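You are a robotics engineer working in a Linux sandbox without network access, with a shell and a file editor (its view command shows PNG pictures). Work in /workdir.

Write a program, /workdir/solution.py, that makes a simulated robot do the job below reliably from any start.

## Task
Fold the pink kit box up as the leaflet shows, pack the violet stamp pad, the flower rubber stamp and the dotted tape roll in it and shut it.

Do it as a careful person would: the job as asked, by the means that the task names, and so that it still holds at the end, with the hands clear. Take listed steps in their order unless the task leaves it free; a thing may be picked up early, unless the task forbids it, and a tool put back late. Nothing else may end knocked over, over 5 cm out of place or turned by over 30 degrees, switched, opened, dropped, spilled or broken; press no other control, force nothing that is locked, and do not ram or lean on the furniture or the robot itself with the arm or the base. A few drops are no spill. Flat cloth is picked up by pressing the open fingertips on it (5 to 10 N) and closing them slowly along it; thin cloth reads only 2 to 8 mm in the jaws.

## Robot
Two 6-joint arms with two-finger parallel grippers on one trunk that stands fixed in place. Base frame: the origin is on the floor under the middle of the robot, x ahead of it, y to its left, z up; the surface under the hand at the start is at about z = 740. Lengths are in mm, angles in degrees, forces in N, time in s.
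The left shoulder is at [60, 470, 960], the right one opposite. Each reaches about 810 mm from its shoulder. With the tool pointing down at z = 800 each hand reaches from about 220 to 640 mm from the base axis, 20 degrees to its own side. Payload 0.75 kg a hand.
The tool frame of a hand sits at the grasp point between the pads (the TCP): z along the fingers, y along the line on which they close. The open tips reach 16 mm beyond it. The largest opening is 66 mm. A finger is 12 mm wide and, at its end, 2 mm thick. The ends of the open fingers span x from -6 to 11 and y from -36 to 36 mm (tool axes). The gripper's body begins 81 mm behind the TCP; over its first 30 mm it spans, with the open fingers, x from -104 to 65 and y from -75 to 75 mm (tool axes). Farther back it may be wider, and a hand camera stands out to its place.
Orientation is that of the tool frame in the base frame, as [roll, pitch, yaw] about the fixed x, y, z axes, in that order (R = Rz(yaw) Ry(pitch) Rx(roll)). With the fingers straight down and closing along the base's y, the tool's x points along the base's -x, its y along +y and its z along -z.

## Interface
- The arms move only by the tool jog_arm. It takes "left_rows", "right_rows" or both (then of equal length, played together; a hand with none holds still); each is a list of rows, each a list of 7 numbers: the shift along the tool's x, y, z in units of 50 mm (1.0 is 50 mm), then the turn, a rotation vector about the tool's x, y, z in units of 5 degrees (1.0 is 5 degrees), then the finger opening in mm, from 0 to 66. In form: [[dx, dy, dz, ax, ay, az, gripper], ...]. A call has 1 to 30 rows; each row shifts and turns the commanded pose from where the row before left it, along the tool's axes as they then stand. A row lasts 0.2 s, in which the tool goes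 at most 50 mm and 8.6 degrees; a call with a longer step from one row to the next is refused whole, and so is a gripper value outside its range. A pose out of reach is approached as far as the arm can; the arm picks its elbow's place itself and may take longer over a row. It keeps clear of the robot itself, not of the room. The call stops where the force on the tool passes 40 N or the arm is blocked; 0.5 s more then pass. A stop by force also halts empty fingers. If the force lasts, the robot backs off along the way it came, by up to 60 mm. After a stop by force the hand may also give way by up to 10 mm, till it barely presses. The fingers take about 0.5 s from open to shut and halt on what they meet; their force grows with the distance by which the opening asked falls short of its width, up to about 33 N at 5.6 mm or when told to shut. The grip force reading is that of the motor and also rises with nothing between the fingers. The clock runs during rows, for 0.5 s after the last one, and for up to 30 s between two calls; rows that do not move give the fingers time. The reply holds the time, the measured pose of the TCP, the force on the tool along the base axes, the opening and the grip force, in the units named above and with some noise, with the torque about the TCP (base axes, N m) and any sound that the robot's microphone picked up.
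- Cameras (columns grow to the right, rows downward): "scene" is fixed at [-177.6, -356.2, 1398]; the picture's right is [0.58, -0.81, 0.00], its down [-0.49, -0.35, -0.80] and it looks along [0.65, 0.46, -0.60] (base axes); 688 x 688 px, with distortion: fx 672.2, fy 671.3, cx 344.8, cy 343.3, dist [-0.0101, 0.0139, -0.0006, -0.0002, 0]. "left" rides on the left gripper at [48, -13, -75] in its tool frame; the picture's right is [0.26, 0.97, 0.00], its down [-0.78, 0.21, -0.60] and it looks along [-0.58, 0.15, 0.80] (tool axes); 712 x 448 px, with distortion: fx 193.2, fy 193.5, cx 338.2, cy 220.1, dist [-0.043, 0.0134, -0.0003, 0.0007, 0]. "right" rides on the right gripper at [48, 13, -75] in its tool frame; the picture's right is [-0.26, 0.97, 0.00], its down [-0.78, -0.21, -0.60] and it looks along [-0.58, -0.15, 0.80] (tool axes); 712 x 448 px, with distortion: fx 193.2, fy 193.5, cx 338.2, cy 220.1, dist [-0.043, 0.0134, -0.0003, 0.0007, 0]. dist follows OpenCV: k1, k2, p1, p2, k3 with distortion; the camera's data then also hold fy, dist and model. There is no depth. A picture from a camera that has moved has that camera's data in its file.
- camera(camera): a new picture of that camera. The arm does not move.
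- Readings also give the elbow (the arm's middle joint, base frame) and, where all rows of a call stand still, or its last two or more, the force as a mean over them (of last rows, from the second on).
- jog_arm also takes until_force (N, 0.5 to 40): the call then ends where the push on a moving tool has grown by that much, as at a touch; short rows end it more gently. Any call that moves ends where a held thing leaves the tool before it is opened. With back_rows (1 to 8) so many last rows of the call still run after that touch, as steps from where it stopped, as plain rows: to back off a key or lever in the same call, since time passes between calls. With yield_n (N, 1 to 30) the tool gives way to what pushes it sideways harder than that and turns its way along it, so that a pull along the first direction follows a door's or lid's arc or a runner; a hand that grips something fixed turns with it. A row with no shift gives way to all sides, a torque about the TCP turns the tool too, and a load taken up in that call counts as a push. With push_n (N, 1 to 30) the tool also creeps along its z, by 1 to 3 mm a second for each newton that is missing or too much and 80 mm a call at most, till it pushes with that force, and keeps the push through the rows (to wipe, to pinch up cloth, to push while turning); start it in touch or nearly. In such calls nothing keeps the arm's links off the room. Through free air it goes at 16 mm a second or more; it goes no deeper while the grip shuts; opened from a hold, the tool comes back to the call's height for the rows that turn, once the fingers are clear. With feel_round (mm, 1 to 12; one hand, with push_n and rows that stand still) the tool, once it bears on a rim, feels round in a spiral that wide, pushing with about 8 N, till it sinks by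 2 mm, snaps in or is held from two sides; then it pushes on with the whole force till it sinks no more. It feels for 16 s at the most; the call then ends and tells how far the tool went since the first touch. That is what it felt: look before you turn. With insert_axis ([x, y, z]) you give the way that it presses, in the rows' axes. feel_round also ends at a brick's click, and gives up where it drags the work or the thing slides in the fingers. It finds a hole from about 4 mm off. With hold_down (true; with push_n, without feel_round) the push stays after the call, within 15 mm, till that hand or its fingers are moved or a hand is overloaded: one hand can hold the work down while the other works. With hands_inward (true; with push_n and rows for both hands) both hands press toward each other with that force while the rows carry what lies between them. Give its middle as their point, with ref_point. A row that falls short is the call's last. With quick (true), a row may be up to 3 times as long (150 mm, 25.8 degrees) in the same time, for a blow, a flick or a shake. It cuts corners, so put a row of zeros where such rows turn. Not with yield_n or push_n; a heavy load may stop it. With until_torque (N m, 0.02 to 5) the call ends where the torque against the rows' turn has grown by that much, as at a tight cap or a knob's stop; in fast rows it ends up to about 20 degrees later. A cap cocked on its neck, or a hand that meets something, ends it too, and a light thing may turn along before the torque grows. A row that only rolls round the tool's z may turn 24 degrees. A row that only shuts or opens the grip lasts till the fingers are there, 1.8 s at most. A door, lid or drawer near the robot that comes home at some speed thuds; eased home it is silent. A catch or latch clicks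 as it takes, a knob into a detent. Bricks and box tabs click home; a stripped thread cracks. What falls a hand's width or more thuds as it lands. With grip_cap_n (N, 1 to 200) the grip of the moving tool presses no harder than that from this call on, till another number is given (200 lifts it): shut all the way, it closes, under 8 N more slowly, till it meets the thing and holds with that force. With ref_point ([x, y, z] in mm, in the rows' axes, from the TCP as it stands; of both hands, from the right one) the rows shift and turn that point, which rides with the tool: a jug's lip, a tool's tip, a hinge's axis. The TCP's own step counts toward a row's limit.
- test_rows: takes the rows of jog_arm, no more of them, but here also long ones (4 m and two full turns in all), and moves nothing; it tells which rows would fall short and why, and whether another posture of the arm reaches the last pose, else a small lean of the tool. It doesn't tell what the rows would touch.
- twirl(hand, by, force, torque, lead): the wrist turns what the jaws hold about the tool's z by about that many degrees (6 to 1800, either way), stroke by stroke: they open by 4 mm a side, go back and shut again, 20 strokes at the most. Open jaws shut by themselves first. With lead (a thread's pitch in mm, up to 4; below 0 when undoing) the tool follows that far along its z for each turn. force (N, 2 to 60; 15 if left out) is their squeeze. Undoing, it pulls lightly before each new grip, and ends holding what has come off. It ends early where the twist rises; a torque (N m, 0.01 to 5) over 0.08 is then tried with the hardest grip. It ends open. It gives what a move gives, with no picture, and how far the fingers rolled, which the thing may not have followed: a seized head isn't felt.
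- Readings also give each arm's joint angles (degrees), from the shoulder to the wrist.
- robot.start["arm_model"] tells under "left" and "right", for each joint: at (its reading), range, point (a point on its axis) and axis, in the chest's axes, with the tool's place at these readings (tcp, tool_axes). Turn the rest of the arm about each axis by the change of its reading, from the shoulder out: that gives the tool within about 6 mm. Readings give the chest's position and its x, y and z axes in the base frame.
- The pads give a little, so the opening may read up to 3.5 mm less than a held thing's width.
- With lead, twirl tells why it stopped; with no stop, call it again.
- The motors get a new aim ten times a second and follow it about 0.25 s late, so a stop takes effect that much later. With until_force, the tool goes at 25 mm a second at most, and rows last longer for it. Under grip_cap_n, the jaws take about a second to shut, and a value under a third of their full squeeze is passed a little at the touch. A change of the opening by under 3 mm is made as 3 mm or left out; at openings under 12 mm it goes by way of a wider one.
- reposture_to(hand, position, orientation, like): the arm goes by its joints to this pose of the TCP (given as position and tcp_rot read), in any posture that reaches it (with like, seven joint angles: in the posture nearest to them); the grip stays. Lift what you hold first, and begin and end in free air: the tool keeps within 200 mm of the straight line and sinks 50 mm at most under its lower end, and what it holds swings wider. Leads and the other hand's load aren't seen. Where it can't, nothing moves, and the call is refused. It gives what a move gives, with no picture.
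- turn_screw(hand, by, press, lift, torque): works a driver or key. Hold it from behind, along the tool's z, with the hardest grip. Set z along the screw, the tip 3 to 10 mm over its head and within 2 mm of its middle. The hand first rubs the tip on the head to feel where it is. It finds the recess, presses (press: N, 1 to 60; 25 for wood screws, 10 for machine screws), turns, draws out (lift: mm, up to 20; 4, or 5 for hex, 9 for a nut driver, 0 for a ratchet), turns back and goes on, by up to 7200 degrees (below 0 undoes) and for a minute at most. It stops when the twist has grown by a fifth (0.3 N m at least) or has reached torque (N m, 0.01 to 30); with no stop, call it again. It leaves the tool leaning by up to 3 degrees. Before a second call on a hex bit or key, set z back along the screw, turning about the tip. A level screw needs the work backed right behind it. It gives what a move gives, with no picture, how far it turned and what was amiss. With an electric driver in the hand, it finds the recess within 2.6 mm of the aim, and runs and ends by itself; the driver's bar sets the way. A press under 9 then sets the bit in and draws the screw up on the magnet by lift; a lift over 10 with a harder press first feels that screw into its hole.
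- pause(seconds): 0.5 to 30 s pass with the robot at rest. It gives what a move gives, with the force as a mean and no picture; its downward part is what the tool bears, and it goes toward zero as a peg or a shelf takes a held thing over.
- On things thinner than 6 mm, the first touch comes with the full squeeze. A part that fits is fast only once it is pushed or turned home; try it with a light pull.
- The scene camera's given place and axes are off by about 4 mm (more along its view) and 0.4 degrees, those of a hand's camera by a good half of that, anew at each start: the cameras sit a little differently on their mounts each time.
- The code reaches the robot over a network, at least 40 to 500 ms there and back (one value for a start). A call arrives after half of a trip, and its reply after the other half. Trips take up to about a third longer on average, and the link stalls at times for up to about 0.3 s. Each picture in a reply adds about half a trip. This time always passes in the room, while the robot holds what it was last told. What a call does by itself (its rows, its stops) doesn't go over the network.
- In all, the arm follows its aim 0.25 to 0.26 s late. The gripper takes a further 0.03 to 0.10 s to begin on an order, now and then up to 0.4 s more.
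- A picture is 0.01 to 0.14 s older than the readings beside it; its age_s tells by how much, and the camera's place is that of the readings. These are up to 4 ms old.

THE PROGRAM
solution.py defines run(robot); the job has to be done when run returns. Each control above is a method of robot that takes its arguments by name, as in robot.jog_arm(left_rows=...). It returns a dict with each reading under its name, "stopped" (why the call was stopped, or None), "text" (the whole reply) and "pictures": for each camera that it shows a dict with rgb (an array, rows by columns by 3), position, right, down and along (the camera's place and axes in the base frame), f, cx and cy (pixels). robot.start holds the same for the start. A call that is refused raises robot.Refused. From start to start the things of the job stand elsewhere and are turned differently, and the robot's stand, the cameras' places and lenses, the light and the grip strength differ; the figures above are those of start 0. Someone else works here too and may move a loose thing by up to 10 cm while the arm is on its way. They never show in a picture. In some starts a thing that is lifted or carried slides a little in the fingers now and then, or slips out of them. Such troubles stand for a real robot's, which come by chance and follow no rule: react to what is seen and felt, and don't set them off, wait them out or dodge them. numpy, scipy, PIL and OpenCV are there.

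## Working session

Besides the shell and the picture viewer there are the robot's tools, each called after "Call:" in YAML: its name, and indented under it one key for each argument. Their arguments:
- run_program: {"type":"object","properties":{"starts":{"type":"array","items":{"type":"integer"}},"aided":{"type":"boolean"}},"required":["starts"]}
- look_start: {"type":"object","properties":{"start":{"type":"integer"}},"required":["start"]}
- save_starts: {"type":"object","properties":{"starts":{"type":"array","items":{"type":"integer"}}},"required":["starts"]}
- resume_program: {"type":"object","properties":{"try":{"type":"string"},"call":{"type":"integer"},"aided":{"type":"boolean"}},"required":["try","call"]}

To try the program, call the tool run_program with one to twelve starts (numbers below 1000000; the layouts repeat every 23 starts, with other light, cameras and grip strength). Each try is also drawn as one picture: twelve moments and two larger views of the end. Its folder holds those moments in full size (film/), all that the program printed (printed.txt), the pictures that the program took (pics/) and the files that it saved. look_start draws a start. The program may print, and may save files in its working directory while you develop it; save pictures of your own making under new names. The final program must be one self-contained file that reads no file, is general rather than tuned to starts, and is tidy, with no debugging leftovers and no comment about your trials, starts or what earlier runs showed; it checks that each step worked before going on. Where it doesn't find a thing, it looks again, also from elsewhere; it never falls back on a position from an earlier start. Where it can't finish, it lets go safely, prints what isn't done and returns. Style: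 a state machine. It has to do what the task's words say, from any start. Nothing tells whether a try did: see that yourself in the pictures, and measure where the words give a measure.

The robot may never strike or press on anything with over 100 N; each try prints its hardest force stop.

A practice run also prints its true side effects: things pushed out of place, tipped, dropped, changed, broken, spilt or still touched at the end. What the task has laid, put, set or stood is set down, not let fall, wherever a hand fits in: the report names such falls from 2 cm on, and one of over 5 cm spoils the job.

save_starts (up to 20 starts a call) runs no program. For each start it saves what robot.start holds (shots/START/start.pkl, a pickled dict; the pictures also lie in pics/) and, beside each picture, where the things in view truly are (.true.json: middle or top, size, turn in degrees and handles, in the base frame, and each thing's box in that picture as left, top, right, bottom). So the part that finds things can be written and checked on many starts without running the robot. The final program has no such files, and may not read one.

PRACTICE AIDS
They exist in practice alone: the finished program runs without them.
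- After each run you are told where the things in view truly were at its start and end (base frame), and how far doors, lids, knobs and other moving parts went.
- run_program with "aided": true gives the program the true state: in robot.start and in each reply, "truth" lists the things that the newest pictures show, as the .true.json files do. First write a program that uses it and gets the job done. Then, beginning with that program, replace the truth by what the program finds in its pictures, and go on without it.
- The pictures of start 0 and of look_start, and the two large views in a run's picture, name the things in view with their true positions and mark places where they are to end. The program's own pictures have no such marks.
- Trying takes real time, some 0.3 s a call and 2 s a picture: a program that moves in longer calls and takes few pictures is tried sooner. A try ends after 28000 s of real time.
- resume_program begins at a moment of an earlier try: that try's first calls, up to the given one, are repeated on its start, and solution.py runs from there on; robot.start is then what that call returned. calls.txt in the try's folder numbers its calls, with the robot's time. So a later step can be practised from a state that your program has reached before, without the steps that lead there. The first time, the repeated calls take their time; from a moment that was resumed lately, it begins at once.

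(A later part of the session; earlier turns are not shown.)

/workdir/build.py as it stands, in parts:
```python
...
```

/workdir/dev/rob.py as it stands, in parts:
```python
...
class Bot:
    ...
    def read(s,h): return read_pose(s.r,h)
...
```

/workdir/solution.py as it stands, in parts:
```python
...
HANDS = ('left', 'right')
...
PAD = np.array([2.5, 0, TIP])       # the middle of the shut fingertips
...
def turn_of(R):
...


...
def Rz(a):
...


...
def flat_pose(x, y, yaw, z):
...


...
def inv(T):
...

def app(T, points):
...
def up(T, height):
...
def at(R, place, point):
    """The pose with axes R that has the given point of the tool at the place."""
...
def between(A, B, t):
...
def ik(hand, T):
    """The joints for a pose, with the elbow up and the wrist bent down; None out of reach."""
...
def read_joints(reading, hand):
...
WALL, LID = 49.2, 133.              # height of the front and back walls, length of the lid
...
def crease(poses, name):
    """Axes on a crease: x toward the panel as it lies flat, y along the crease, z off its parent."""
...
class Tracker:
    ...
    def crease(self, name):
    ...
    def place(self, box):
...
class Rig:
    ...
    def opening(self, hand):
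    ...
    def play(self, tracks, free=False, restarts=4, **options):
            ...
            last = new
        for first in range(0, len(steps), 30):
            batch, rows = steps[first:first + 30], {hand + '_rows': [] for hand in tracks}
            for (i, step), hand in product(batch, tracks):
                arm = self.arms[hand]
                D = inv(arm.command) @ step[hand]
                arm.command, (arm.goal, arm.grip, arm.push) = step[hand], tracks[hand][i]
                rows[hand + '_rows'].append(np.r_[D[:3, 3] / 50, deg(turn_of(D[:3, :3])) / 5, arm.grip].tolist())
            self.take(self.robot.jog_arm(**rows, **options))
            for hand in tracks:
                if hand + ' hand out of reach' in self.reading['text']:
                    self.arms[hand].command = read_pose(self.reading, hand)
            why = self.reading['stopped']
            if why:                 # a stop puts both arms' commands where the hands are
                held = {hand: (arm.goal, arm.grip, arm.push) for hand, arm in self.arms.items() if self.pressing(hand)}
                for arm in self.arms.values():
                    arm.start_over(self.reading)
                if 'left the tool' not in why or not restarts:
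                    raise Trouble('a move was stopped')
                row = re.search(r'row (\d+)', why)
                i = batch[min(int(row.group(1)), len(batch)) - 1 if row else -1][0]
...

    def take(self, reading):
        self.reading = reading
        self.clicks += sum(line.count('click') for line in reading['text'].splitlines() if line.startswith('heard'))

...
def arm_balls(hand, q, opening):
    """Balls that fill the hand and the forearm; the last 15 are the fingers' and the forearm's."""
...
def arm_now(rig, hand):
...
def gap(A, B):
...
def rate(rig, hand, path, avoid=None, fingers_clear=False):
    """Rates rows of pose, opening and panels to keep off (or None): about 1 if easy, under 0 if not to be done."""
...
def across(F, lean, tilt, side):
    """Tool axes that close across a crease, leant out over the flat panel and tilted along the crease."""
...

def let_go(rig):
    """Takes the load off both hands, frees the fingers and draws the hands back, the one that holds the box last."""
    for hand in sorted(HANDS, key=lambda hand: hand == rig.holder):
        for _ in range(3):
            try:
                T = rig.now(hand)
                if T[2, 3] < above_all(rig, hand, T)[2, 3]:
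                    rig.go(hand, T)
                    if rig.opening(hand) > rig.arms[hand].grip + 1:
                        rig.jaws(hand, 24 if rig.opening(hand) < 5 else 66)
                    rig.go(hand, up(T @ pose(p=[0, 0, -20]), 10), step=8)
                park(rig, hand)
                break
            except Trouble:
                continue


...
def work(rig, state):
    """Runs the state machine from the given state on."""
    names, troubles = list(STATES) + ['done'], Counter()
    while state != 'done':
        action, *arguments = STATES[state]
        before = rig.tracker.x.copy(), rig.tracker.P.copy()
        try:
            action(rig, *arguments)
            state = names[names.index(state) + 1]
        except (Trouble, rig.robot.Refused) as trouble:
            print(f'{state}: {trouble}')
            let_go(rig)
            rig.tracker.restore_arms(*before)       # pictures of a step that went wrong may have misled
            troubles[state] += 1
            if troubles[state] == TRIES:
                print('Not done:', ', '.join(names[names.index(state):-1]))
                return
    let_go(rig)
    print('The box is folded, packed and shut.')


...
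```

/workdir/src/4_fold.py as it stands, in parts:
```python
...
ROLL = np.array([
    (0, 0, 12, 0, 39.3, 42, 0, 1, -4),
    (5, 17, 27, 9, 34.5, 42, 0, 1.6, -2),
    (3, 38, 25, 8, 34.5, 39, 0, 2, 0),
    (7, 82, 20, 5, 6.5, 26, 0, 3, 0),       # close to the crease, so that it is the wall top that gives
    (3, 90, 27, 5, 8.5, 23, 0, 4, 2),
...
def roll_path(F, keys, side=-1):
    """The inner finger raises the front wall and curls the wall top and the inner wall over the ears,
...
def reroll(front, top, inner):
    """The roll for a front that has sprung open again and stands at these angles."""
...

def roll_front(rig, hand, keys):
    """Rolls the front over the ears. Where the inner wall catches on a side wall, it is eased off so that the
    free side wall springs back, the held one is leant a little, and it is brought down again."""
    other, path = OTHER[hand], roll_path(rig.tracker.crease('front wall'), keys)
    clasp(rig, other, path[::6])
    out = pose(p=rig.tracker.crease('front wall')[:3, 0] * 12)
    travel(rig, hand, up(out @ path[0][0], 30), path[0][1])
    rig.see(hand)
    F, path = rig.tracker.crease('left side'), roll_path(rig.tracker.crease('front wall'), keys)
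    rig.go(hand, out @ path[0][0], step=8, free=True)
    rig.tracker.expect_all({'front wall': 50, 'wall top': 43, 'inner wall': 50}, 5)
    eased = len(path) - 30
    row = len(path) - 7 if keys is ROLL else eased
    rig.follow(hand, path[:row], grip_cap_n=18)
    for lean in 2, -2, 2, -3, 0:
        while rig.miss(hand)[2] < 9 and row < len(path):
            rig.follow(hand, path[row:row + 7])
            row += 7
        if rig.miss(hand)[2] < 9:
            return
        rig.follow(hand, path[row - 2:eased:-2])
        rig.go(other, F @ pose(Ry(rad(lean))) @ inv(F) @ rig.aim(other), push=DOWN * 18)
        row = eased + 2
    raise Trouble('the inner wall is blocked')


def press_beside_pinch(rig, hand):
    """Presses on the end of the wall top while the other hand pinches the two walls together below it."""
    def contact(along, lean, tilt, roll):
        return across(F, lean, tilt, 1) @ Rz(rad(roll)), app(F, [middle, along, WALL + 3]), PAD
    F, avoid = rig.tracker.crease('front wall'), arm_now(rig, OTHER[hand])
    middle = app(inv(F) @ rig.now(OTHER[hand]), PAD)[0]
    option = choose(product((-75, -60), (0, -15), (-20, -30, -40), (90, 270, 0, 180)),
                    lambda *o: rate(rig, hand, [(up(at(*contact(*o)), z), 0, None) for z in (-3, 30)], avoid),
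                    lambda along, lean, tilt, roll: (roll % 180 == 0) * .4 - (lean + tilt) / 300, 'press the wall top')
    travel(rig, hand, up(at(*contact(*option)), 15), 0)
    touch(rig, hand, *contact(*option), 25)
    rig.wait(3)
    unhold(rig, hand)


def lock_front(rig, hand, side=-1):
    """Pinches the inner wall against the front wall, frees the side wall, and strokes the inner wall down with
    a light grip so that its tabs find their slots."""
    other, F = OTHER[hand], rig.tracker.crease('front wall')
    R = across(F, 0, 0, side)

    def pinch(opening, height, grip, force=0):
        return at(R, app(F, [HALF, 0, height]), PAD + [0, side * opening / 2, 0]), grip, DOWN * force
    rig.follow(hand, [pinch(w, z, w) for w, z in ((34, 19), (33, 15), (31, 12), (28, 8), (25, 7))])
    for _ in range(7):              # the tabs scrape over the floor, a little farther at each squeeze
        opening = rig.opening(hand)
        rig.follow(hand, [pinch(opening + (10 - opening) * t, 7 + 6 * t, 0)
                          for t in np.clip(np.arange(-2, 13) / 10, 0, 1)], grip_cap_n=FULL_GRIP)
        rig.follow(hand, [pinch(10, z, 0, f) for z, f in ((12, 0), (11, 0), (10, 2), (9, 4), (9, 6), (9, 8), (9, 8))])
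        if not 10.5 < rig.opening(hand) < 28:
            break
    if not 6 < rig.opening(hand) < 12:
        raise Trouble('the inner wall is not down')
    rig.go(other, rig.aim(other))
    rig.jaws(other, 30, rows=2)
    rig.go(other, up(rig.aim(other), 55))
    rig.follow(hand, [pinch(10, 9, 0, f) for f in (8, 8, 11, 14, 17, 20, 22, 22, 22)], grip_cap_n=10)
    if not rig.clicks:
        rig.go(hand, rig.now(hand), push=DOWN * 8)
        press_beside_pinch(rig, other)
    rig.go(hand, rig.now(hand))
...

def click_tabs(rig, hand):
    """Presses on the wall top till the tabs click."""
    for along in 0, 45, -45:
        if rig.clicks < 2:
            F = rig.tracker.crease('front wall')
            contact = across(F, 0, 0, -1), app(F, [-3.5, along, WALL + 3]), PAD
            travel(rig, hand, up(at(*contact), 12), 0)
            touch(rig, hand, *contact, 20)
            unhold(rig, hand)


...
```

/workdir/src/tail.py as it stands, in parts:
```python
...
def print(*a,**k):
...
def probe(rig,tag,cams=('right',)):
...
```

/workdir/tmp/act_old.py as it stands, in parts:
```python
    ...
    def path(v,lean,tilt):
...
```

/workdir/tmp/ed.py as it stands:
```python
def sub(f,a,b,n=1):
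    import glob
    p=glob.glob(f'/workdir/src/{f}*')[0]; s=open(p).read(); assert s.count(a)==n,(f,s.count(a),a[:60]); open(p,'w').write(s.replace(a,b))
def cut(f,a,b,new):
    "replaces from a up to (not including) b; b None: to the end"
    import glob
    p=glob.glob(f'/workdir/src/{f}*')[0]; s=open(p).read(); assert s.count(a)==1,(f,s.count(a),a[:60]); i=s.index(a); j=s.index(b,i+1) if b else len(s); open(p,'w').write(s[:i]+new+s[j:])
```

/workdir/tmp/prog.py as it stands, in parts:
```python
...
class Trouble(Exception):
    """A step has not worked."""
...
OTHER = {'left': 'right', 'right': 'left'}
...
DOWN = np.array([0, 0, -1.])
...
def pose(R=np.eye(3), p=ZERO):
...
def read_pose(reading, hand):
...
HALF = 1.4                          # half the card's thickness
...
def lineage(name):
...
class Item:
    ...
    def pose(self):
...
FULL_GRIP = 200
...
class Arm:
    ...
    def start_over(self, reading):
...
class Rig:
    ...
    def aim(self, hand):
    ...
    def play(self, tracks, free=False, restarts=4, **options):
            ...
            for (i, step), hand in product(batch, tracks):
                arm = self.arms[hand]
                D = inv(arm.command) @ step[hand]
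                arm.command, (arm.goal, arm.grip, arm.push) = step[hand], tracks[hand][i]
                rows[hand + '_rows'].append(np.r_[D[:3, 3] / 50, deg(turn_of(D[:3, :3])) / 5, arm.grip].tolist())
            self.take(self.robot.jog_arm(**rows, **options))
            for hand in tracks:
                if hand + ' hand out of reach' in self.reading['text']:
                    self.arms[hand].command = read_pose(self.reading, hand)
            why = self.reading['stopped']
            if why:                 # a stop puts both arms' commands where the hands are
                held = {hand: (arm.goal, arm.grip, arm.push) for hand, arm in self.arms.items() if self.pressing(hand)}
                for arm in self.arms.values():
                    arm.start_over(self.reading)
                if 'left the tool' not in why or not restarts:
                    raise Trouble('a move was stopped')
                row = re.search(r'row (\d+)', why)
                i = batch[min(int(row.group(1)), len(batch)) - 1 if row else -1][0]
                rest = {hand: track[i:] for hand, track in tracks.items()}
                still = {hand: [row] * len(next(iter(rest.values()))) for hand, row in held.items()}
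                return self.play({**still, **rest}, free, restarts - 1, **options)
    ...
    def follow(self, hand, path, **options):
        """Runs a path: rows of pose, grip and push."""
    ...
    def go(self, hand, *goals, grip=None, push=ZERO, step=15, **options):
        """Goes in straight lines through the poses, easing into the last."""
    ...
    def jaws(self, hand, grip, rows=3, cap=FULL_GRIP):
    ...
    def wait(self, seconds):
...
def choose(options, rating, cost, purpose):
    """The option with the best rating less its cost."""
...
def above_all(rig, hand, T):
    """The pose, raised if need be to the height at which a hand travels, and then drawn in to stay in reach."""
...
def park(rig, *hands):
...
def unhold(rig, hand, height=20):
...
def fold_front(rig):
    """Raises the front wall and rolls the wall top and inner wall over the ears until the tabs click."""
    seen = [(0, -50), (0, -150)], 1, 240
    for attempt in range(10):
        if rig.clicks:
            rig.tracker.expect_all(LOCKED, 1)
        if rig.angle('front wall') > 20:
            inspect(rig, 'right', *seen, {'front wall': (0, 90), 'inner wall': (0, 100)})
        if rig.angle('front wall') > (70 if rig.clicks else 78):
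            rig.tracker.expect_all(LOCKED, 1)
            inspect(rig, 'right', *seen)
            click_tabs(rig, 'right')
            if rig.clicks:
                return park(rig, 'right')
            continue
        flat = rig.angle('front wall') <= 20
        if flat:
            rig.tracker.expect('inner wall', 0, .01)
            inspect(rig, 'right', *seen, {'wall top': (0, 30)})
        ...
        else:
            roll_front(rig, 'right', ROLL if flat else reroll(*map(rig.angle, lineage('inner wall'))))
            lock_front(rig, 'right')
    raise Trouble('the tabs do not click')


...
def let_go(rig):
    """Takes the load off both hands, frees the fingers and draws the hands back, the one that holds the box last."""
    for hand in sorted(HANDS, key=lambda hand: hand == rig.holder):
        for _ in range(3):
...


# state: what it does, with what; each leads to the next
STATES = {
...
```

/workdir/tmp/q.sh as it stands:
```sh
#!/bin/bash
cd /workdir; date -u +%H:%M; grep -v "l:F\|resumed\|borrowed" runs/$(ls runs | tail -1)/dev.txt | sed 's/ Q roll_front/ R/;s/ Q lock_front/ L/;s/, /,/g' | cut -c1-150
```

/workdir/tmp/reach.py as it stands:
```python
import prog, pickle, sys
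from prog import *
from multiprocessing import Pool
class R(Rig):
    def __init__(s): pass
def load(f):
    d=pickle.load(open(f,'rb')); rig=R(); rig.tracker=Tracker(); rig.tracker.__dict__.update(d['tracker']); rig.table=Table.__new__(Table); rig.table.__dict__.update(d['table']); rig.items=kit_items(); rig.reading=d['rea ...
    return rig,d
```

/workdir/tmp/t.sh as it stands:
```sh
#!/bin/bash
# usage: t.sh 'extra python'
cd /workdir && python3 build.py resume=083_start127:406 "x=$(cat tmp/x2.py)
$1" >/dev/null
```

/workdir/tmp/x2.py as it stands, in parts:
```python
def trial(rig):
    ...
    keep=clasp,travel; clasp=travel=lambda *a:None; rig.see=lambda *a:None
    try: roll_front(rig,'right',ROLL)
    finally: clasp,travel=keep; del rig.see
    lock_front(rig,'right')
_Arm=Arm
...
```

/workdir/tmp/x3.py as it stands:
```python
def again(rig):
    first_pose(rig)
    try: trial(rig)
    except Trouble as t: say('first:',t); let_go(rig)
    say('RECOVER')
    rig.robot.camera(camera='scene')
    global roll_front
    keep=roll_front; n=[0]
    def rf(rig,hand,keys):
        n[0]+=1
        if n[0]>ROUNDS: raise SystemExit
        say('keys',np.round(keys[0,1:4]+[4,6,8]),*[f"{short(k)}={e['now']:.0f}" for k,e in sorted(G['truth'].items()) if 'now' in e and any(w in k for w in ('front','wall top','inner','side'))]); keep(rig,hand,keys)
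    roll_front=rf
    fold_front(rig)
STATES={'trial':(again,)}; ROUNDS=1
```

```bash
cd /workdir && tail -8 runs/092_start127/dev.txt | cut -c1-260; tail -12 runs/092_start127/calls.txt; python3 - <<'EOF'
import pickle
L=pickle.load(open('/workdir/runs/092_start127/log.pkl','rb'))
for e in L:
    if 'lens' not in e and e['call']>=430:
        r=e['r']; print(e['call'],r['left_position'],r['left_tcp_rot'],r['left_joint angles'],'|',r['right_position'],r['right_gripper_width'],r['stopped'])
EOF
sed -n '/^def between/,/^def /p;/^def turn_of/,/^def /p' src/1_geometry.py
```

```text
428  Q lock_front fw=90 iw=120 lfe=90 ls=90 rfe=90 rs=88 wt=59 [403, -59] r:F[7, 8, -7]m[1, -1, -1] g8.2
430  Q lock_front fw=90 iw=120 lfe=90 ls=90 rfe=90 rs=88 wt=59 [403, -60] r:F[3, 2, 13]m[1, -1, 2] g8.2
432  Q lock_front fw=90 iw=120 lfe=90 ls=90 rfe=90 rs=88 wt=60 [403, -60] l:F[-4, 11, -3]m[4, 4, 0] g8.2
434  Q lock_front fw=90 iw=120 lfe=90 ls=90 rfe=90 rs=88 wt=60 [403, -60] l:F[0, 0, -4]m[2, -3, 3] g8.2
436  Q lock_front fw=90 iw=120 lfe=90 ls=90 rfe=90 rs=88 wt=60 [403, -60] l:F[1, -1, -5]m[0, 0, 0] g8.0
438  Q lock_front fw=90 iw=119 lfe=90 ls=90 rfe=90 rs=88 wt=60 [403, -61] r:F[0, 0, 14]m[-1, -2, -8] g9.0
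440  Q lock_front fw=90 iw=119 lfe=90 ls=90 rfe=90 rs=88 wt=60 [403, -61] r:F[-1, -2, 9]m[0, 0, 0] g8.8
442 TROUBLE trial: row 1 steps farther than a row can; nothing moved @ ['trial', 'lock_front', 'press_beside_pinch', 'travel', 'play', 'play', 'call', 'call', '_answer']
462 1162.9 s jog_arm
463 1163.9 s jog_arm
464 1164.8 s jog_arm
465 1165.8 s jog_arm
466 1166.8 s jog_arm
467 1167.8 s jog_arm
468 1168.8 s jog_arm
469 1169.8 s jog_arm
470 1173.0 s jog_arm
471 1176.8 s jog_arm
472 1178.6 s jog_arm
473 1183.6 s jog_arm
431 [312.8, -31.8, 768.9] [-178.7, -20.7, -95.8] [59.4, 45.4, 0.0, 79.7, 17.9, 38.6, 131.4] | [393.0, -121.2, 768.5] 8.2 None
433 [310.9, -38.1, 771.7] [-177.8, -21.5, -96.7] [59.9, 45.4, 0.0, 79.3, 18.0, 37.8, 131.0] | [393.1, -121.3, 768.5] 8.2 None
435 [308.7, -35.6, 824.3] [-177.9, -21.1, -97.1] [60.0, 39.5, 0.0, 79.1, 15.7, 44.2, 133.6] | [393.1, -121.2, 768.5] 8.0 None
437 [308.8, -36.0, 825.7] [-177.8, -21.2, -97.2] [60.0, 39.4, 0.0, 79.0, 15.7, 44.2, 133.6] | [391.0, -122.2, 758.1] 9.0 None
439 [308.9, -36.3, 826.3] [-177.8, -21.3, -97.2] [60.0, 39.3, 0.0, 78.9, 15.7, 44.3, 133.6] | [390.9, -122.3, 758.1] 8.8 None
441 [308.4, -35.8, 866.7] [-178.0, -21.1, -97.1] [60.0, 35.8, 0.0, 76.9, 14.3, 49.9, 135.7] | [390.9, -122.4, 758.1] 8.8 None
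442 [312.1, -84.4, 855.5] [-172.4, 21.0, 157.5] [68.6, 44.9, 0.0, 62.6, -11.8, 53.0, 50.2] | [391.0, -122.4, 758.0] 8.8 None
443 [311.7, -84.8, 855.6] [-172.4, 21.0, 157.4] [68.7, 44.9, 0.0, 62.5, -11.8, 52.9, 50.1] | [391.0, -122.4, 758.0] 8.8 None
444 [311.4, -85.1, 855.7] [-172.4, 21.0, 157.4] [68.7, 44.9, 0.0, 62.5, -11.9, 52.9, 50.1] | [393.1, -128.6, 758.1] 65.0 None
445 [311.3, -85.3, 855.8] [-172.4, 21.0, 157.3] [68.7, 44.9, 0.0, 62.5, -11.9, 52.9, 50.1] | [393.1, -128.6, 758.1] 65.0 None
446 [311.3, -85.4, 855.8] [-172.4, 21.1, 157.3] [68.7, 44.9, 0.0, 62.4, -11.9, 52.9, 50.1] | [393.1, -128.6, 758.1] 65.2 None
447 [311.2, -85.6, 855.9] [-172.4, 21.1, 157.3] [68.8, 44.9, 0.0, 62.4, -11.9, 52.9, 50.1] | [393.1, -128.6, 758.1] 65.2 None
448 [311.1, -85.6, 855.9] [-172.4, 21.1, 157.3] [68.8, 45.0, 0.0, 62.4, -11.9, 52.9, 50.1] | [393.1, -128.6, 758.1] 65.2 None
449 [311.0, -85.7, 855.9] [-172.4, 21.1, 157.3] [68.8, 45.0, 0.0, 62.4, -11.9, 52.9, 50.1] | [393.1, -128.6, 758.1] 65.2 None
450 [311.0, -85.8, 855.9] [-172.4, 21.1, 157.3] [68.8, 45.0, 0.0, 62.4, -11.9, 52.9, 50.1] | [393.1, -128.6, 758.1] 65.2 None
451 [310.9, -85.9, 855.9] [-172.3, 21.1, 157.3] [68.8, 45.0, 0.0, 62.3, -11.9, 52.9, 50.1] | [393.1, -128.5, 758.1] 65.2 None
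452 [310.9, -86.0, 855.9] [-172.3, 21.1, 157.3] [68.8, 45.0, 0.0, 62.3, -11.9, 52.9, 50.1] | [393.1, -128.5, 758.1] 65.2 None
453 [275.7, -62.7, 838.8] [-154.1, -9.5, -139.4] [67.9, 35.8, 0.0, 84.7, 0.4, 31.9, 110.4] | [393.1, -128.5, 758.1] 65.2 None
454 [274.6, -50.8, 834.8] [-163.1, -21.2, -100.9] [68.9, 34.7, 0.0, 87.5, -6.8, 31.3, 156.1] | [393.1, -128.4, 758.1] 65.2 None
455 [271.3, -42.2, 862.9] [-162.9, -21.5, -100.7] [68.9, 30.3, 0.0, 89.4, -6.7, 33.5, 156.2] | [393.1, -128.4, 758.1] 65.2 None
456 [41.6, 355.3, 996.2] [-170.7, -11.6, -166.8] [80.1, -58.3, 0.0, 144.3, 11.0, 84.0, 94.0] | [393.1, -128.3, 758.1] 65.2 None
def turn_of(R):
    return Rotation.from_matrix(R).as_rotvec()


def Rx(a):
def between(A, B, t):
    return pose(A[:3, :3] @ turn(t * turn_of(A[:3, :3].T @ B[:3, :3])), A[:3, 3] + t * (B[:3, 3] - A[:3, 3]))


def fingers_down(closing):
```

```bash
cd /workdir && python3 - <<'EOF'
import pickle
L=pickle.load(open('/workdir/runs/092_start127/log.pkl','rb'))
for e in L:
    if 'lens' not in e and e['call'] in (442,443,444,445,452,453,454,456):
        print(e['call'],[l[:330] for l in e['r']['text'].splitlines() if not l.startswith(('left_','right_','chest','time'))])
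EOF
```

```text
442 ['left hand out of reach, approached as far as the arm can: row 27 (row 27: the arm would meet the other arm; short by 2.0 mm and 4.0 degrees)', "left joints allow a turn about the tool's z of: [0.0, -20.0]"]
443 ['right hand out of reach, approached as far as the arm can: row 1 (row 1: the arm would meet the other arm; short by 30.0 mm and 4.0 degrees)', "right joints allow a turn about the tool's z of: [120.0, -220.0]"]
444 ['right hand out of reach, approached as far as the arm can: row 1 (row 1: the arm would meet the other arm; short by 14.0 mm and 2.0 degrees)', "right joints allow a turn about the tool's z of: [120.0, -220.0]"]
445 ['right hand out of reach, approached as far as the arm can: row 1 (row 1: the arm would meet the other arm; short by 22.0 mm and 2.0 degrees)', "right joints allow a turn about the tool's z of: [120.0, -220.0]"]
452 ['right hand out of reach, approached as far as the arm can: row 1 (row 1: the arm would meet the other arm; short by 30.0 mm and 1.0 degrees)', "right joints allow a turn about the tool's z of: [120.0, -220.0]"]
453 ["left joints allow a turn about the tool's z of: [280.0, -60.0]"]
454 ["left joints allow a turn about the tool's z of: [330.0, -20.0]"]
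456 ["left joints allow a turn about the tool's z of: [270.0, -80.0]"]
```

View /workdir/runs/092_start127/film.png

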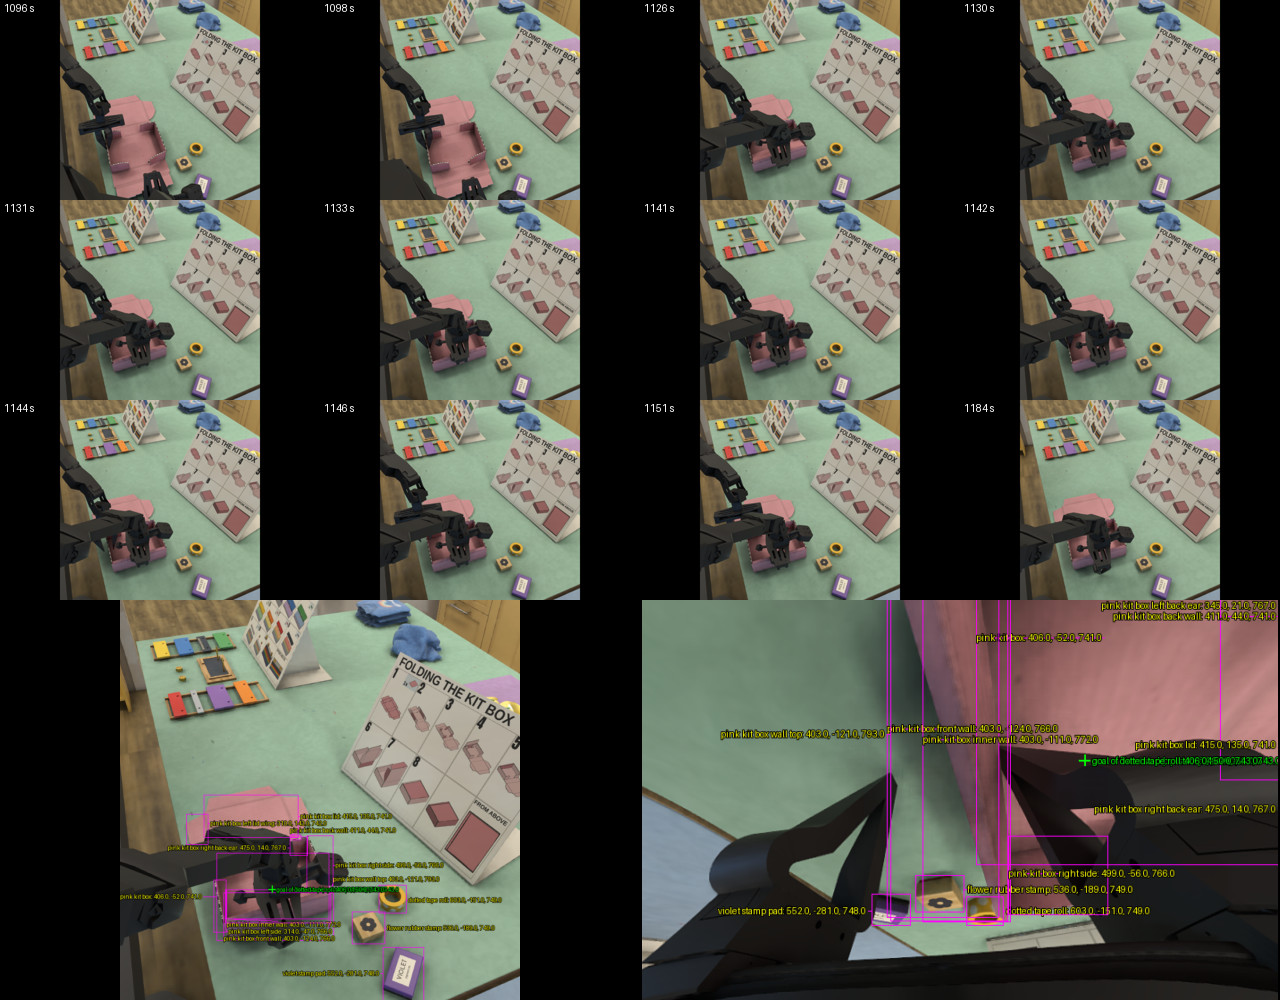

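```bash
cd /workdir && python3 build.py final >/dev/null && cp solution.py tmp/sol_wip.py && cp tmp/solution_082.py solution.py && cat > tmp/a3.py <<'EOF'
import sys; sys.path.insert(0,'/workdir/tmp')
from reach import *
rig,d=load('/workdir/runs/083_start127/m406.pkl')
L={e['call']:e['r'] for e in pickle.load(open('/workdir/runs/092_start127/log.pkl','rb')) if 'lens' not in e}
for c in 439,441,442:
    rig.reading=L[c]
    raw=[arm_balls(h,read_joints(L[c],h),rig.opening(h)) for h in HANDS]
    A,B=arm_now(rig,'left'),arm_now(rig,'right'); D=norm(A[:,None,:3]-B[None,:,:3],axis=2)-A[:,None,3]-B[None,:,3]
    i,j=np.unravel_index(D.argmin(),D.shape)
    print(c,'gap',round(gap(A,B)),'raw',round(gap(*raw)),i,j,np.round(A[i]),np.round(B[j]))
rig.reading=L[439]; rig.tracker.place(flat_pose(403,-61,-3.5,0))
F, avoid = rig.tracker.crease('front wall'), arm_now(rig,'right')
middle = app(inv(F) @ rig.now('right'), PAD)[0]; print(middle, app(inv(F) @ rig.now('right'), PAD))
now=rig.now('left')
for o in product((-80,),(0,-15,-30),(-10,-20,-30,-40),(90,270)):
    along,lean,tilt,roll=o
    T=at(across(F,lean,tilt,1)@Rz(rad(roll)),app(F,[middle,along,WALL+3]),PAD)
    way=[between(now,up(T,15),t) for t in np.linspace(0,1,8)]+[T]
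    try: g=[round(gap(arm_balls('left',ik('left',W),0),avoid)) for W in way]
    except Exception: g=None
    print(o,round(deg(norm(turn_of(now[:3,:3].T@T[:3,:3])))),round(rate(rig,'left',[(W,0,None) for W in way]),2),g)
EOF
python3 tmp/a3.py
```

```text
439 gap 31 raw 16 38 19 [336. -29. 872.  12.] [376. -65. 865.  12.]
441 gap 40 raw 28 41 19 [330. -34. 887.   8.] [376. -65. 865.  12.]
442 gap 10 raw -5 33 47 [353. -95. 987.  15.] [ 366. -154.  987.   36.]
-3.206546783819209 [ -3.20654678 -12.35431745   0.956445  ]
(-80, 0, -10, 90) 22 -9 None
(-80, 0, -10, 270) 180 -9 None
(-80, 0, -20, 90) 28 -1.04 None
(-80, 0, -20, 270) 178 -9 None
(-80, 0, -30, 90) 35 -1.69 [43, 39, 32, 20, 10, 3, 2, 3, 7]
(-80, 0, -30, 270) 177 -9 None
(-80, 0, -40, 90) 44 -1.04 [43, 40, 33, 22, 13, 8, 8, 9, 13]
(-80, 0, -40, 270) 175 -1.27 [43, 43, 40, 29, 19, 12, 9, 10, 14]
(-80, -15, -10, 90) 11 0.74 [43, 36, 32, 21, 9, -2, -9, -11, -11]
(-80, -15, -10, 270) 179 0.59 [43, 32, 19, 16, -8, -27, -22, -11, -12]
(-80, -15, -20, 90) 20 0.09 [43, 38, 33, 22, 11, 2, -4, -5, -3]
(-80, -15, -20, 270) 179 0.92 [43, 30, 17, 16, -12, -17, -4, -5, -3]
(-80, -15, -30, 90) 30 -1.17 [43, 39, 34, 23, 14, 6, 2, 2, 7]
(-80, -15, -30, 270) 180 0.82 [43, 28, 15, 17, -10, -8, 2, 2, 7]
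(-80, -15, -40, 90) 40 -1.4 [43, 41, 35, 25, 16, 10, 7, 9, 14]
(-80, -15, -40, 270) 180 -1.43 [43, 42, 41, 30, 21, 13, 9, 8, 14]
(-80, -30, -10, 90) 14 1.06 [43, 37, 32, 24, 14, 4, -6, -11, -11]
(-80, -30, -10, 270) 177 1.06 [43, 38, 31, 21, 13, -2, -4, -11, -12]
(-80, -30, -20, 90) 22 -1.19 [43, 39, 35, 26, 16, 7, -1, -5, -2]
(-80, -30, -20, 270) 176 0.99 [43, 35, 29, 21, 15, 8, 1, -5, -3]
(-80, -30, -30, 90) 31 -1.52 [43, 40, 36, 27, 18, 10, 4, 2, 7]
(-80, -30, -30, 270) 176 1.01 [43, 33, 27, 21, 16, 15, 5, 2, 6]
(-80, -30, -40, 90) 41 -1.78 [43, 41, 37, 28, 20, 13, 9, 8, 14]
(-80, -30, -40, 270) 175 0.56 [43, 31, 25, 21, 17, 18, 10, 9, 13]
```

```bash
cd /workdir && cat > tmp/e.py <<'EOF'
from ed import *
cut('4_','def press_beside_pinch(rig, hand):','def click_tabs(rig, hand):','''def press_beside_pinch(rig, hand):
    """Presses on one end of the wall top while the other hand pinches the walls together at the other end."""
    def contact(lean, tilt, roll):
        return across(F, lean, tilt, 1) @ Rz(rad(roll)), app(F, [middle, -70, WALL + 3]), PAD

    def rating(*option):
        T = at(*contact(*option))
        way = [between(rig.aim(hand), up(T, 20), t) for t in np.linspace(.2, 1, 9)]
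        return rate(rig, hand, [(T, 0, None) for T in way + [T]], arm_now(rig, OTHER[hand]))
    F = rig.tracker.crease('front wall')
    middle = app(inv(F) @ rig.now(OTHER[hand]), PAD)[0]
    option = choose(product((-15, -30, 0), (0, -10, -20), (90, 270)), rating,
                    lambda lean, tilt, roll: -(lean + tilt) / 300, 'press the wall top')
    rig.go(hand, up(at(*contact(*option)), 20), grip=0, free=True)
    touch(rig, hand, *contact(*option), 28)
    for _ in range(4):
        if not rig.clicks:
            rig.wait(15)
    unhold(rig, hand)


def lock_front(rig, hand, along, side=-1):
    """Pinches the inner wall against the front wall, frees the side wall, and strokes the inner wall down with
    a light grip so that its tabs find their slots. A pinch off the middle leaves room for the other hand to help."""
    other, F = OTHER[hand], front_crease(rig, along)
    R = across(F, 0, 0, side)

    def pinch(opening, height, grip, force=0):
        return at(R, app(F, [HALF, 0, height]), PAD + [0, side * opening / 2, 0]), grip, DOWN * force
    rig.follow(hand, [pinch(w, z, w) for w, z in ((34, 19), (33, 15), (31, 12), (28, 8), (25, 7))])
    for _ in range(7):              # the tabs scrape over the floor, a little farther at each squeeze
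        opening = rig.opening(hand)
        rig.follow(hand, [pinch(opening + (10 - opening) * t, 7 + 6 * t, 0)
                          for t in np.clip(np.arange(-2, 13) / 10, 0, 1)], grip_cap_n=FULL_GRIP)
        rig.follow(hand, [pinch(10, z, 0, f) for z, f in ((12, 0), (11, 0), (10, 2), (9, 4), (9, 6), (9, 8), (9, 8))])
        if not 10.5 < rig.opening(hand) < 28:
            break
    if not 6 < rig.opening(hand) < 12:
        raise Trouble('the inner wall is not down')
    rig.go(other, rig.aim(other))
    rig.jaws(other, 30, rows=2)
    rig.go(other, up(rig.aim(other), 55))
    rig.follow(hand, [pinch(10, 9, 0, f) for f in (8, 8, 11, 14, 17, 20, 22, 22, 22)], grip_cap_n=10)
    if along and not rig.clicks:
        press_beside_pinch(rig, other)
    rig.go(hand, rig.now(hand))
    rig.jaws(hand, 66, rows=5)      # wide, or a front that springs open would hang in the fingers
    rig.go(hand, pinch(10, 9, 66)[0], pinch(10, 85, 66)[0])
    park(rig, other)


''')
sub('4_','''def roll_front(rig, hand, keys):''','''def front_crease(rig, along):
    return rig.tracker.crease('front wall') @ pose(p=[0, along, 0])


def roll_front(rig, hand, keys, along):''',1)
sub('4_','''roll_path(rig.tracker.crease('front wall'), keys)''','''roll_path(front_crease(rig, along), keys)''',2)
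sub('6_','''            roll_front(rig, 'right', ROLL if flat else reroll(*map(rig.angle, lineage('inner wall'))))
            lock_front(rig, 'right')''','''            keys, along = (ROLL, 0) if flat else (reroll(*map(rig.angle, lineage('inner wall'))), 55)
            roll_front(rig, 'right', keys, along)
            lock_front(rig, 'right', along)''',1)
sub('3_','''                    self.arms[hand].command = read_pose(self.reading, hand)
''','''                    self.arms[hand].command = read_pose(self.reading, hand)
                    if 'the other arm' in self.reading['text']:
                        self.arms[hand].start_over(self.reading)
                        raise Trouble('the arms are in each other\\'s way')
''',1)
cut('6_','''    for hand in sorted(HANDS, key=lambda hand: hand == rig.holder):''','''# state: what it does''','''    hands = sorted(HANDS, key=lambda hand: hand == rig.holder)
    for hand in [hand for hand in hands for _ in range(3)] + hands * 2:
        try:
            T = rig.now(hand)
            if T[2, 3] < above_all(rig, hand, T)[2, 3]:
                rig.go(hand, T)
                if rig.opening(hand) > rig.arms[hand].grip + 1:
                    rig.jaws(hand, 24 if rig.opening(hand) < 5 else 66)
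                rig.go(hand, up(T @ pose(p=[0, 0, -20]), 10), step=8)
            park(rig, hand)
        except Trouble:
            continue


''')
EOF
cd tmp && python3 e.py && cd .. && sed -i "s/roll_front(rig,'right',ROLL)/roll_front(rig,'right',ROLL,0)/;s/lock_front(rig,'right')/lock_front(rig,'right',0)/" tmp/x2.py && sed -i 's/def rf(rig,hand,keys)/def rf(rig,hand,keys,along)/;s/keep(rig,hand,keys)/keep(rig,hand,keys,along)/' tmp/x3.py && cat >> tmp/x3.py <<'EOF'
_touch=touch
def touch(rig,hand,*a):
    h=_touch(rig,hand,*a); PROBE[:]=['x','front','wall top','inner']; probe(rig,'touch %.1f'%h,('scene',)); PROBE[:]=[]; return h
PROBE=[]; PROBEH=('left','right')
EOF
grep -l "the other arm" runs/0[6-8]*/log.pkl | head; grep -c "out of reach" runs/07[6-9]*/log.pkl runs/08[03]*/log.pkl | tr '\n' ' '
tmp/t.sh "$(cat tmp/x3.py)
SHIFT=-2; ROLL[9:,1]=98; ROLL[9:,2]-=8"
```

```text
runs/076_start40/log.pkl:0 runs/076_start41/log.pkl:0 runs/076_start42/log.pkl:0 runs/076_start44/log.pkl:0 runs/076_start45/log.pkl:0 runs/076_start54/log.pkl:0 runs/076_start55/log.pkl:0 runs/076_start56/log.pkl:0 runs/076_start58/log.pkl:0 runs/076_start60/log.pkl:0 runs/078_start1013/log.pkl:0 runs/078_start1023/log.pkl:0 runs/078_start1030/log.pkl:0 runs/079_start1027/log.pkl:0 runs/079_start1034/log.pkl:0 runs/080_start116/log.pkl:0 runs/083_start127/log.pkl:0 runs/083_start130/log.pkl:0 
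```

Call:
resume_program:
  try: "082_start127"
  call: 423
  aided: true

```text
start 127: the program ran to its end; ended at 1289 s after 117 calls; force stops 0; side effects: none; picture: runs/093_start127/film.png
truly, at the start (base frame, mm): pink kit box middle [485.0, 144.0, 741.0], turned 18.0 degrees; violet stamp pad middle [501.0, -151.0, 748.0], turned 145.0 degrees; pink kit box inside top [484.0, 146.0, 743.0], turned 18.0 degrees; flower rubber stamp middle [326.0, -60.0, 749.0], turned -150.0 degrees; dotted tape roll middle [603.0, -151.0, 749.0], turned 173.0 degrees; pink kit box left side middle [374.0, 108.0, 741.0], turned to 0.0 degrees (shut 90.0, open 0.0); pink kit box left back ear middle [345.0, 199.0, 741.0], turned to 0.0 degrees (shut 90.0, open 0.0); pink kit box left front ear middle [404.0, 16.0, 741.0], turned to -0.0 degrees (shut 90.0, open 0.0); pink kit box left lid wing middle [326.0, 293.0, 741.0], turned to 0.0 degrees (shut 90.0, open 0.0); pink kit box back wall middle [455.0, 236.0, 741.0], turned to -0.0 degrees (shut 90.0, open 0.0); pink kit box inner wall middle [531.0, 0.0, 741.0], turned to -0.0 degrees (shut 90.0, open 0.0); pink kit box wall top middle [523.0, 26.0, 741.0], turned to -0.0 degrees (shut 90.0, open 0.0); pink kit box front wall middle [514.0, 52.0, 741.0], turned to -0.0 degrees (shut 90.0, open 0.0); pink kit box lid middle [427.0, 322.0, 741.0], turned to -0.0 degrees (shut 90.0, open 0.0); pink kit box right side middle [595.0, 180.0, 741.0], turned to 0.0 degrees (shut 90.0, open 0.0); pink kit box right back ear middle [565.0, 271.0, 741.0], turned to 0.0 degrees (shut 90.0, open 0.0)
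truly, at the end (base frame, mm): pink kit box middle [403.0, -56.0, 742.0], turned -4.0 degrees; violet stamp pad middle [552.0, -281.0, 748.0], turned 45.0 degrees; pink kit box inside top [404.0, -54.0, 743.0], turned -4.0 degrees; flower rubber stamp middle [536.0, -189.0, 749.0], turned 90.0 degrees; dotted tape roll middle [603.0, -151.0, 749.0], turned 173.0 degrees; spacing quad middle [293.0, -579.0, 749.0], turned -90.0 degrees; poster letter h middle [215.0, -579.0, 752.0], turned -90.0 degrees; pink kit box lid flap middle [423.0, 217.0, 742.0], turned to 0.0 degrees (shut 90.0, open 0.0); poster letter n middle [371.0, -645.0, 752.0], turned -90.0 degrees; pink kit box wall top middle [398.0, -124.0, 791.0], turned to 78.8 degrees (shut 90.0, open 0.0); pink kit box left lid wing middle [312.0, 142.0, 742.0], turned to 0.2 degrees (shut 90.0, open 0.0); pink kit box left front ear middle [336.0, -120.0, 766.0], turned to 89.6 degrees (shut 90.0, open 0.0); pink kit box front wall middle [398.0, -127.0, 766.0], turned to 89.5 degrees (shut 90.0, open 0.0); red swatch pad middle [345.0, 680.0, 752.0], turned -90.0 degrees; pink kit box inner wall middle [399.0, -120.0, 768.0], turned to 100.2 degrees (shut 90.0, open 0.0); spine bar middle [401.0, 680.0, 751.0], turned -90.0 degrees
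truly, parts that move: pink kit box left side turns from 90 (shut) to 0 (open) degrees: 0 at the start, 0 to 89.8 on the way, 89.8 at the end; pink kit box left back ear turns from 90 (shut) to 0 (open) degrees: 0 at the start, 0 to 87.7 on the way, 87.5 at the end; pink kit box left front ear turns from 90 (shut) to 0 (open) degrees: -0 at the start, -0 to 92.7 on the way, 89.6 at the end; pink kit box left lid wing turns from 90 (shut) to 0 (open) degrees: 0 at the start, 0 to 0.2 on the way, 0.2 at the end; pink kit box back wall turns from 90 (shut) to 0 (open) degrees: -0 at the start, -0.1 to 0.3 on the way, -0 at the end; pink kit box inner wall turns from 90 (shut) to 0 (open) degrees: -0 at the start, -0 to 120.3 on the way, 100.2 at the end; pink kit box wall top turns from 90 (shut) to 0 (open) degrees: -0 at the start, -0 to 80.1 on the way, 78.8 at the end; pink kit box front wall turns from 90 (shut) to 0 (open) degrees: -0 at the start, -0 to 90.6 on the way, 89.5 at the end
The box is folded, packed and shut.
```

```bash
cd /workdir && tmp/q.sh | sed -n '1p;/RECOVER/,$p'; grep " P touch" runs/$(ls runs | tail -1)/dev.txt
```

```text
19:27
448 RECOVER
454  insp [400,-58,-3]  fw 50/51.6 iw 67/69.5
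454 keys [50. 39. 67.] fw=52 iw=70 lfe=88 ls=82 rfe=83 rs=84 wt=34
457 fit left 0.64
466 fit right 0.66
468  R fw=51 iw=69 lfe=88 ls=90 rfe=83 rs=84 wt=34 [403,-60] r:F[2,0,3]m[1,0,1] g51.6
470  R fw=70 iw=74 lfe=88 ls=90 rfe=95 rs=84 wt=36 [403,-59] r:F[-7,-7,3]m[1,-1,-1] g45.6
472  R fw=80 iw=85 lfe=89 ls=90 rfe=89 rs=88 wt=40 [403,-59] r:F[-6,-6,4]m[1,-1,-2] g45.8
474  R fw=82 iw=93 lfe=89 ls=90 rfe=89 rs=89 wt=40 [403,-59] r:F[-4,-5,6]m[1,1,0] g37.8
476  R fw=86 iw=102 lfe=89 ls=90 rfe=89 rs=89 wt=42 [403,-59] r:F[-3,-4,4]m[2,1,0] g32.2
478  R fw=87 iw=103 lfe=89 ls=90 rfe=89 rs=89 wt=44 [403,-59] r:F[-7,-7,5]m[1,2,-1] g30.8
480  R fw=87 iw=103 lfe=89 ls=90 rfe=89 rs=89 wt=44 [403,-59] r:F[-6,-6,3]m[1,2,-1] g30.8
482  L fw=89 iw=112 lfe=90 ls=90 rfe=90 rs=88 wt=50 [403,-59] r:F[8,9,-3]m[2,0,2] g23.4
484  L fw=90 iw=120 lfe=90 ls=90 rfe=90 rs=88 wt=59 [403,-59] r:F[9,8,-5]m[2,0,-4] g8.0
486  L fw=90 iw=120 lfe=90 ls=90 rfe=90 rs=88 wt=60 [402,-59] r:F[0,-1,12]m[1,-1,-1] g8.0
494  L fw=90 iw=119 lfe=90 ls=90 rfe=90 rs=88 wt=61 [402,-60] r:F[2,2,19]m[-1,-1,-6] g9.0
501 heard: click,click
507  L fw=90 iw=100 lfe=90 ls=90 rfe=90 rs=89 wt=80 [403,-59] r:F[-7,-8,3]m[2,0,1] g8.8
509  L fw=90 iw=100 lfe=90 ls=90 rfe=90 rs=89 wt=79 [404,-56] r:F[-4,-2,4]m[4,1,0] g65.6
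511  L fw=90 iw=100 lfe=90 ls=90 rfe=90 rs=89 wt=79 [403,-56] r:F[0,0,-4]m[1,0,-1] g65.6
518  insp [397,-55,-4]  fw 87/89.5 iw 97/100.2
522  insp [397,-55,-4] (403.0,-56.0,-4.0)
500  P touch 3.4 fw=90 iw=114 lfe=90 rfe=90 wt=66 l:F[3, -4, 26]m[-1, -1, 0]g0 r:F[2, 1, 19]m[-1, -1, -6]g9
```

```bash
cd /workdir && cat > tmp/e.py <<'EOF'
from ed import *
cut('6_','def let_go(rig):','# state: what it does','''def draw_back(rig, hand):
    """Takes the load off the hand, frees its fingers and parks it; tells whether it could."""
    for _ in range(3):
        try:
            T = rig.now(hand)
            if T[2, 3] < above_all(rig, hand, T)[2, 3]:
                rig.go(hand, T)
                if rig.opening(hand) > rig.arms[hand].grip + 1:
                    rig.jaws(hand, 24 if rig.opening(hand) < 5 else 66)
                rig.go(hand, up(T @ pose(p=[0, 0, -20]), 10), step=8)
            park(rig, hand)
            return True
        except Trouble:
            continue
    return False


def let_go(rig):
    """Draws both hands back, the one that holds the box last, unless it is in the other's way."""
    first, last = sorted(HANDS, key=lambda hand: hand == rig.holder)
    clear = draw_back(rig, first)
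    draw_back(rig, last)
    if not clear:
        draw_back(rig, first)


''')
sub('6_','except (Trouble, rig.robot.Refused) as trouble:','except Trouble as trouble:',1)
cut('3_','''            self.take(self.robot.jog_arm(**rows, **options))''','''            why = self.reading['stopped']''','''            self.send(tracks, **rows, **options)
''')
sub('3_','''    def take(self, reading):''','''    def send(self, hands, **call):
        """Makes one call of rows, and keeps the record of the commands true where the arms can't follow."""
        try:
            self.take(self.robot.jog_arm(**call))
            blocked = 'meet the other arm' in self.reading['text']
        except self.robot.Refused:
            blocked = True
        for hand in hands:
            if blocked:
                self.arms[hand].start_over(self.reading)
            elif hand + ' hand out of reach' in self.reading['text']:
                self.arms[hand].command = read_pose(self.reading, hand)
        if blocked:
            raise Trouble('a move could not be made')

    def take(self, reading):''',1)
EOF
cd tmp && python3 e.py && cd .. && python3 build.py final && awk 'length>120' solution.py; diff tmp/solution_082.py solution.py | grep -c '^[<>]'; sed -n '/    def play/,/    def take/p' solution.py; python3 -c "import ast,sys;ast.parse(open('solution.py').read())"; grep -n "Refused" solution.py; cp solution.py tmp/solution_094.py; rm -rf tmp/src_094; cp -r src tmp/src_094
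```

```text
2153 lines
117
    def play(self, tracks, free=False, restarts=4, **options):
        """Runs tracks (hand: rows of joints, grip and push) of the same length together."""
        steps, last = [], {hand: self.arms[hand].command for hand in tracks}
        for i in range(len(next(iter(tracks.values())))):
            new = {hand: self.arms[hand].command_for(track[i][0], track[i][2]) for hand, track in tracks.items()}
            moves = [inv(last[hand]) @ new[hand] for hand in tracks]
            parts = 1 + int(max(max(norm(D[:3, 3]) / 49, deg(norm(turn_of(D[:3, :3]))) / 8.4) for D in moves))
            steps += [(i, {hand: between(last[hand], new[hand], (j + 1) / parts) for hand in tracks})
                      for j in range(parts)]
            last = new
        for first in range(0, len(steps), 30):
            batch, rows = steps[first:first + 30], {hand + '_rows': [] for hand in tracks}
            for (i, step), hand in product(batch, tracks):
                arm = self.arms[hand]
                D = inv(arm.command) @ step[hand]
                arm.command, (arm.goal, arm.grip, arm.push) = step[hand], tracks[hand][i]
                rows[hand + '_rows'].append(np.r_[D[:3, 3] / 50, deg(turn_of(D[:3, :3])) / 5, arm.grip].tolist())
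            self.send(tracks, **rows, **options)
            why = self.reading['stopped']
            if why:                 # a stop puts both arms' commands where the hands are
                held = {hand: (arm.goal, arm.grip, arm.push) for hand, arm in self.arms.items() if self.pressing(hand)}
                for arm in self.arms.values():
                    arm.start_over(self.reading)
                if 'left the tool' not in why or not restarts:
                    raise Trouble('a move was stopped')
                row = re.search(r'row (\d+)', why)
                i = batch[min(int(row.group(1)), len(batch)) - 1 if row else -1][0]
                rest = {hand: track[i:] for hand, track in tracks.items()}
                still = {hand: [row] * len(next(iter(rest.values()))) for hand, row in held.items()}
                return self.play({**still, **rest}, free, restarts - 1, **options)
        for hand in tracks:
            astray = norm(self.miss(hand)) > 35
            if (norm(self.reading[hand + '_ft_force']) < 20 if astray else free) and not self.pressing(hand):
                self.arms[hand].learn(self.reading)
            if astray:
                raise Trouble(f'the {hand} hand is held back')

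    def send(self, hands, **call):
        """Makes one call of rows, and keeps the record of the commands true where the arms can't follow."""
        try:
            self.take(self.robot.jog_arm(**call))
            blocked = 'meet the other arm' in self.reading['text']
        except self.robot.Refused:
            blocked = True
        for hand in hands:
            if blocked:
                self.arms[hand].start_over(self.reading)
            elif hand + ' hand out of reach' in self.reading['text']:
                self.arms[hand].command = read_pose(self.reading, hand)
        if blocked:
            raise Trouble('a move could not be made')

    def take(self, reading):
871:        except self.robot.Refused:
```

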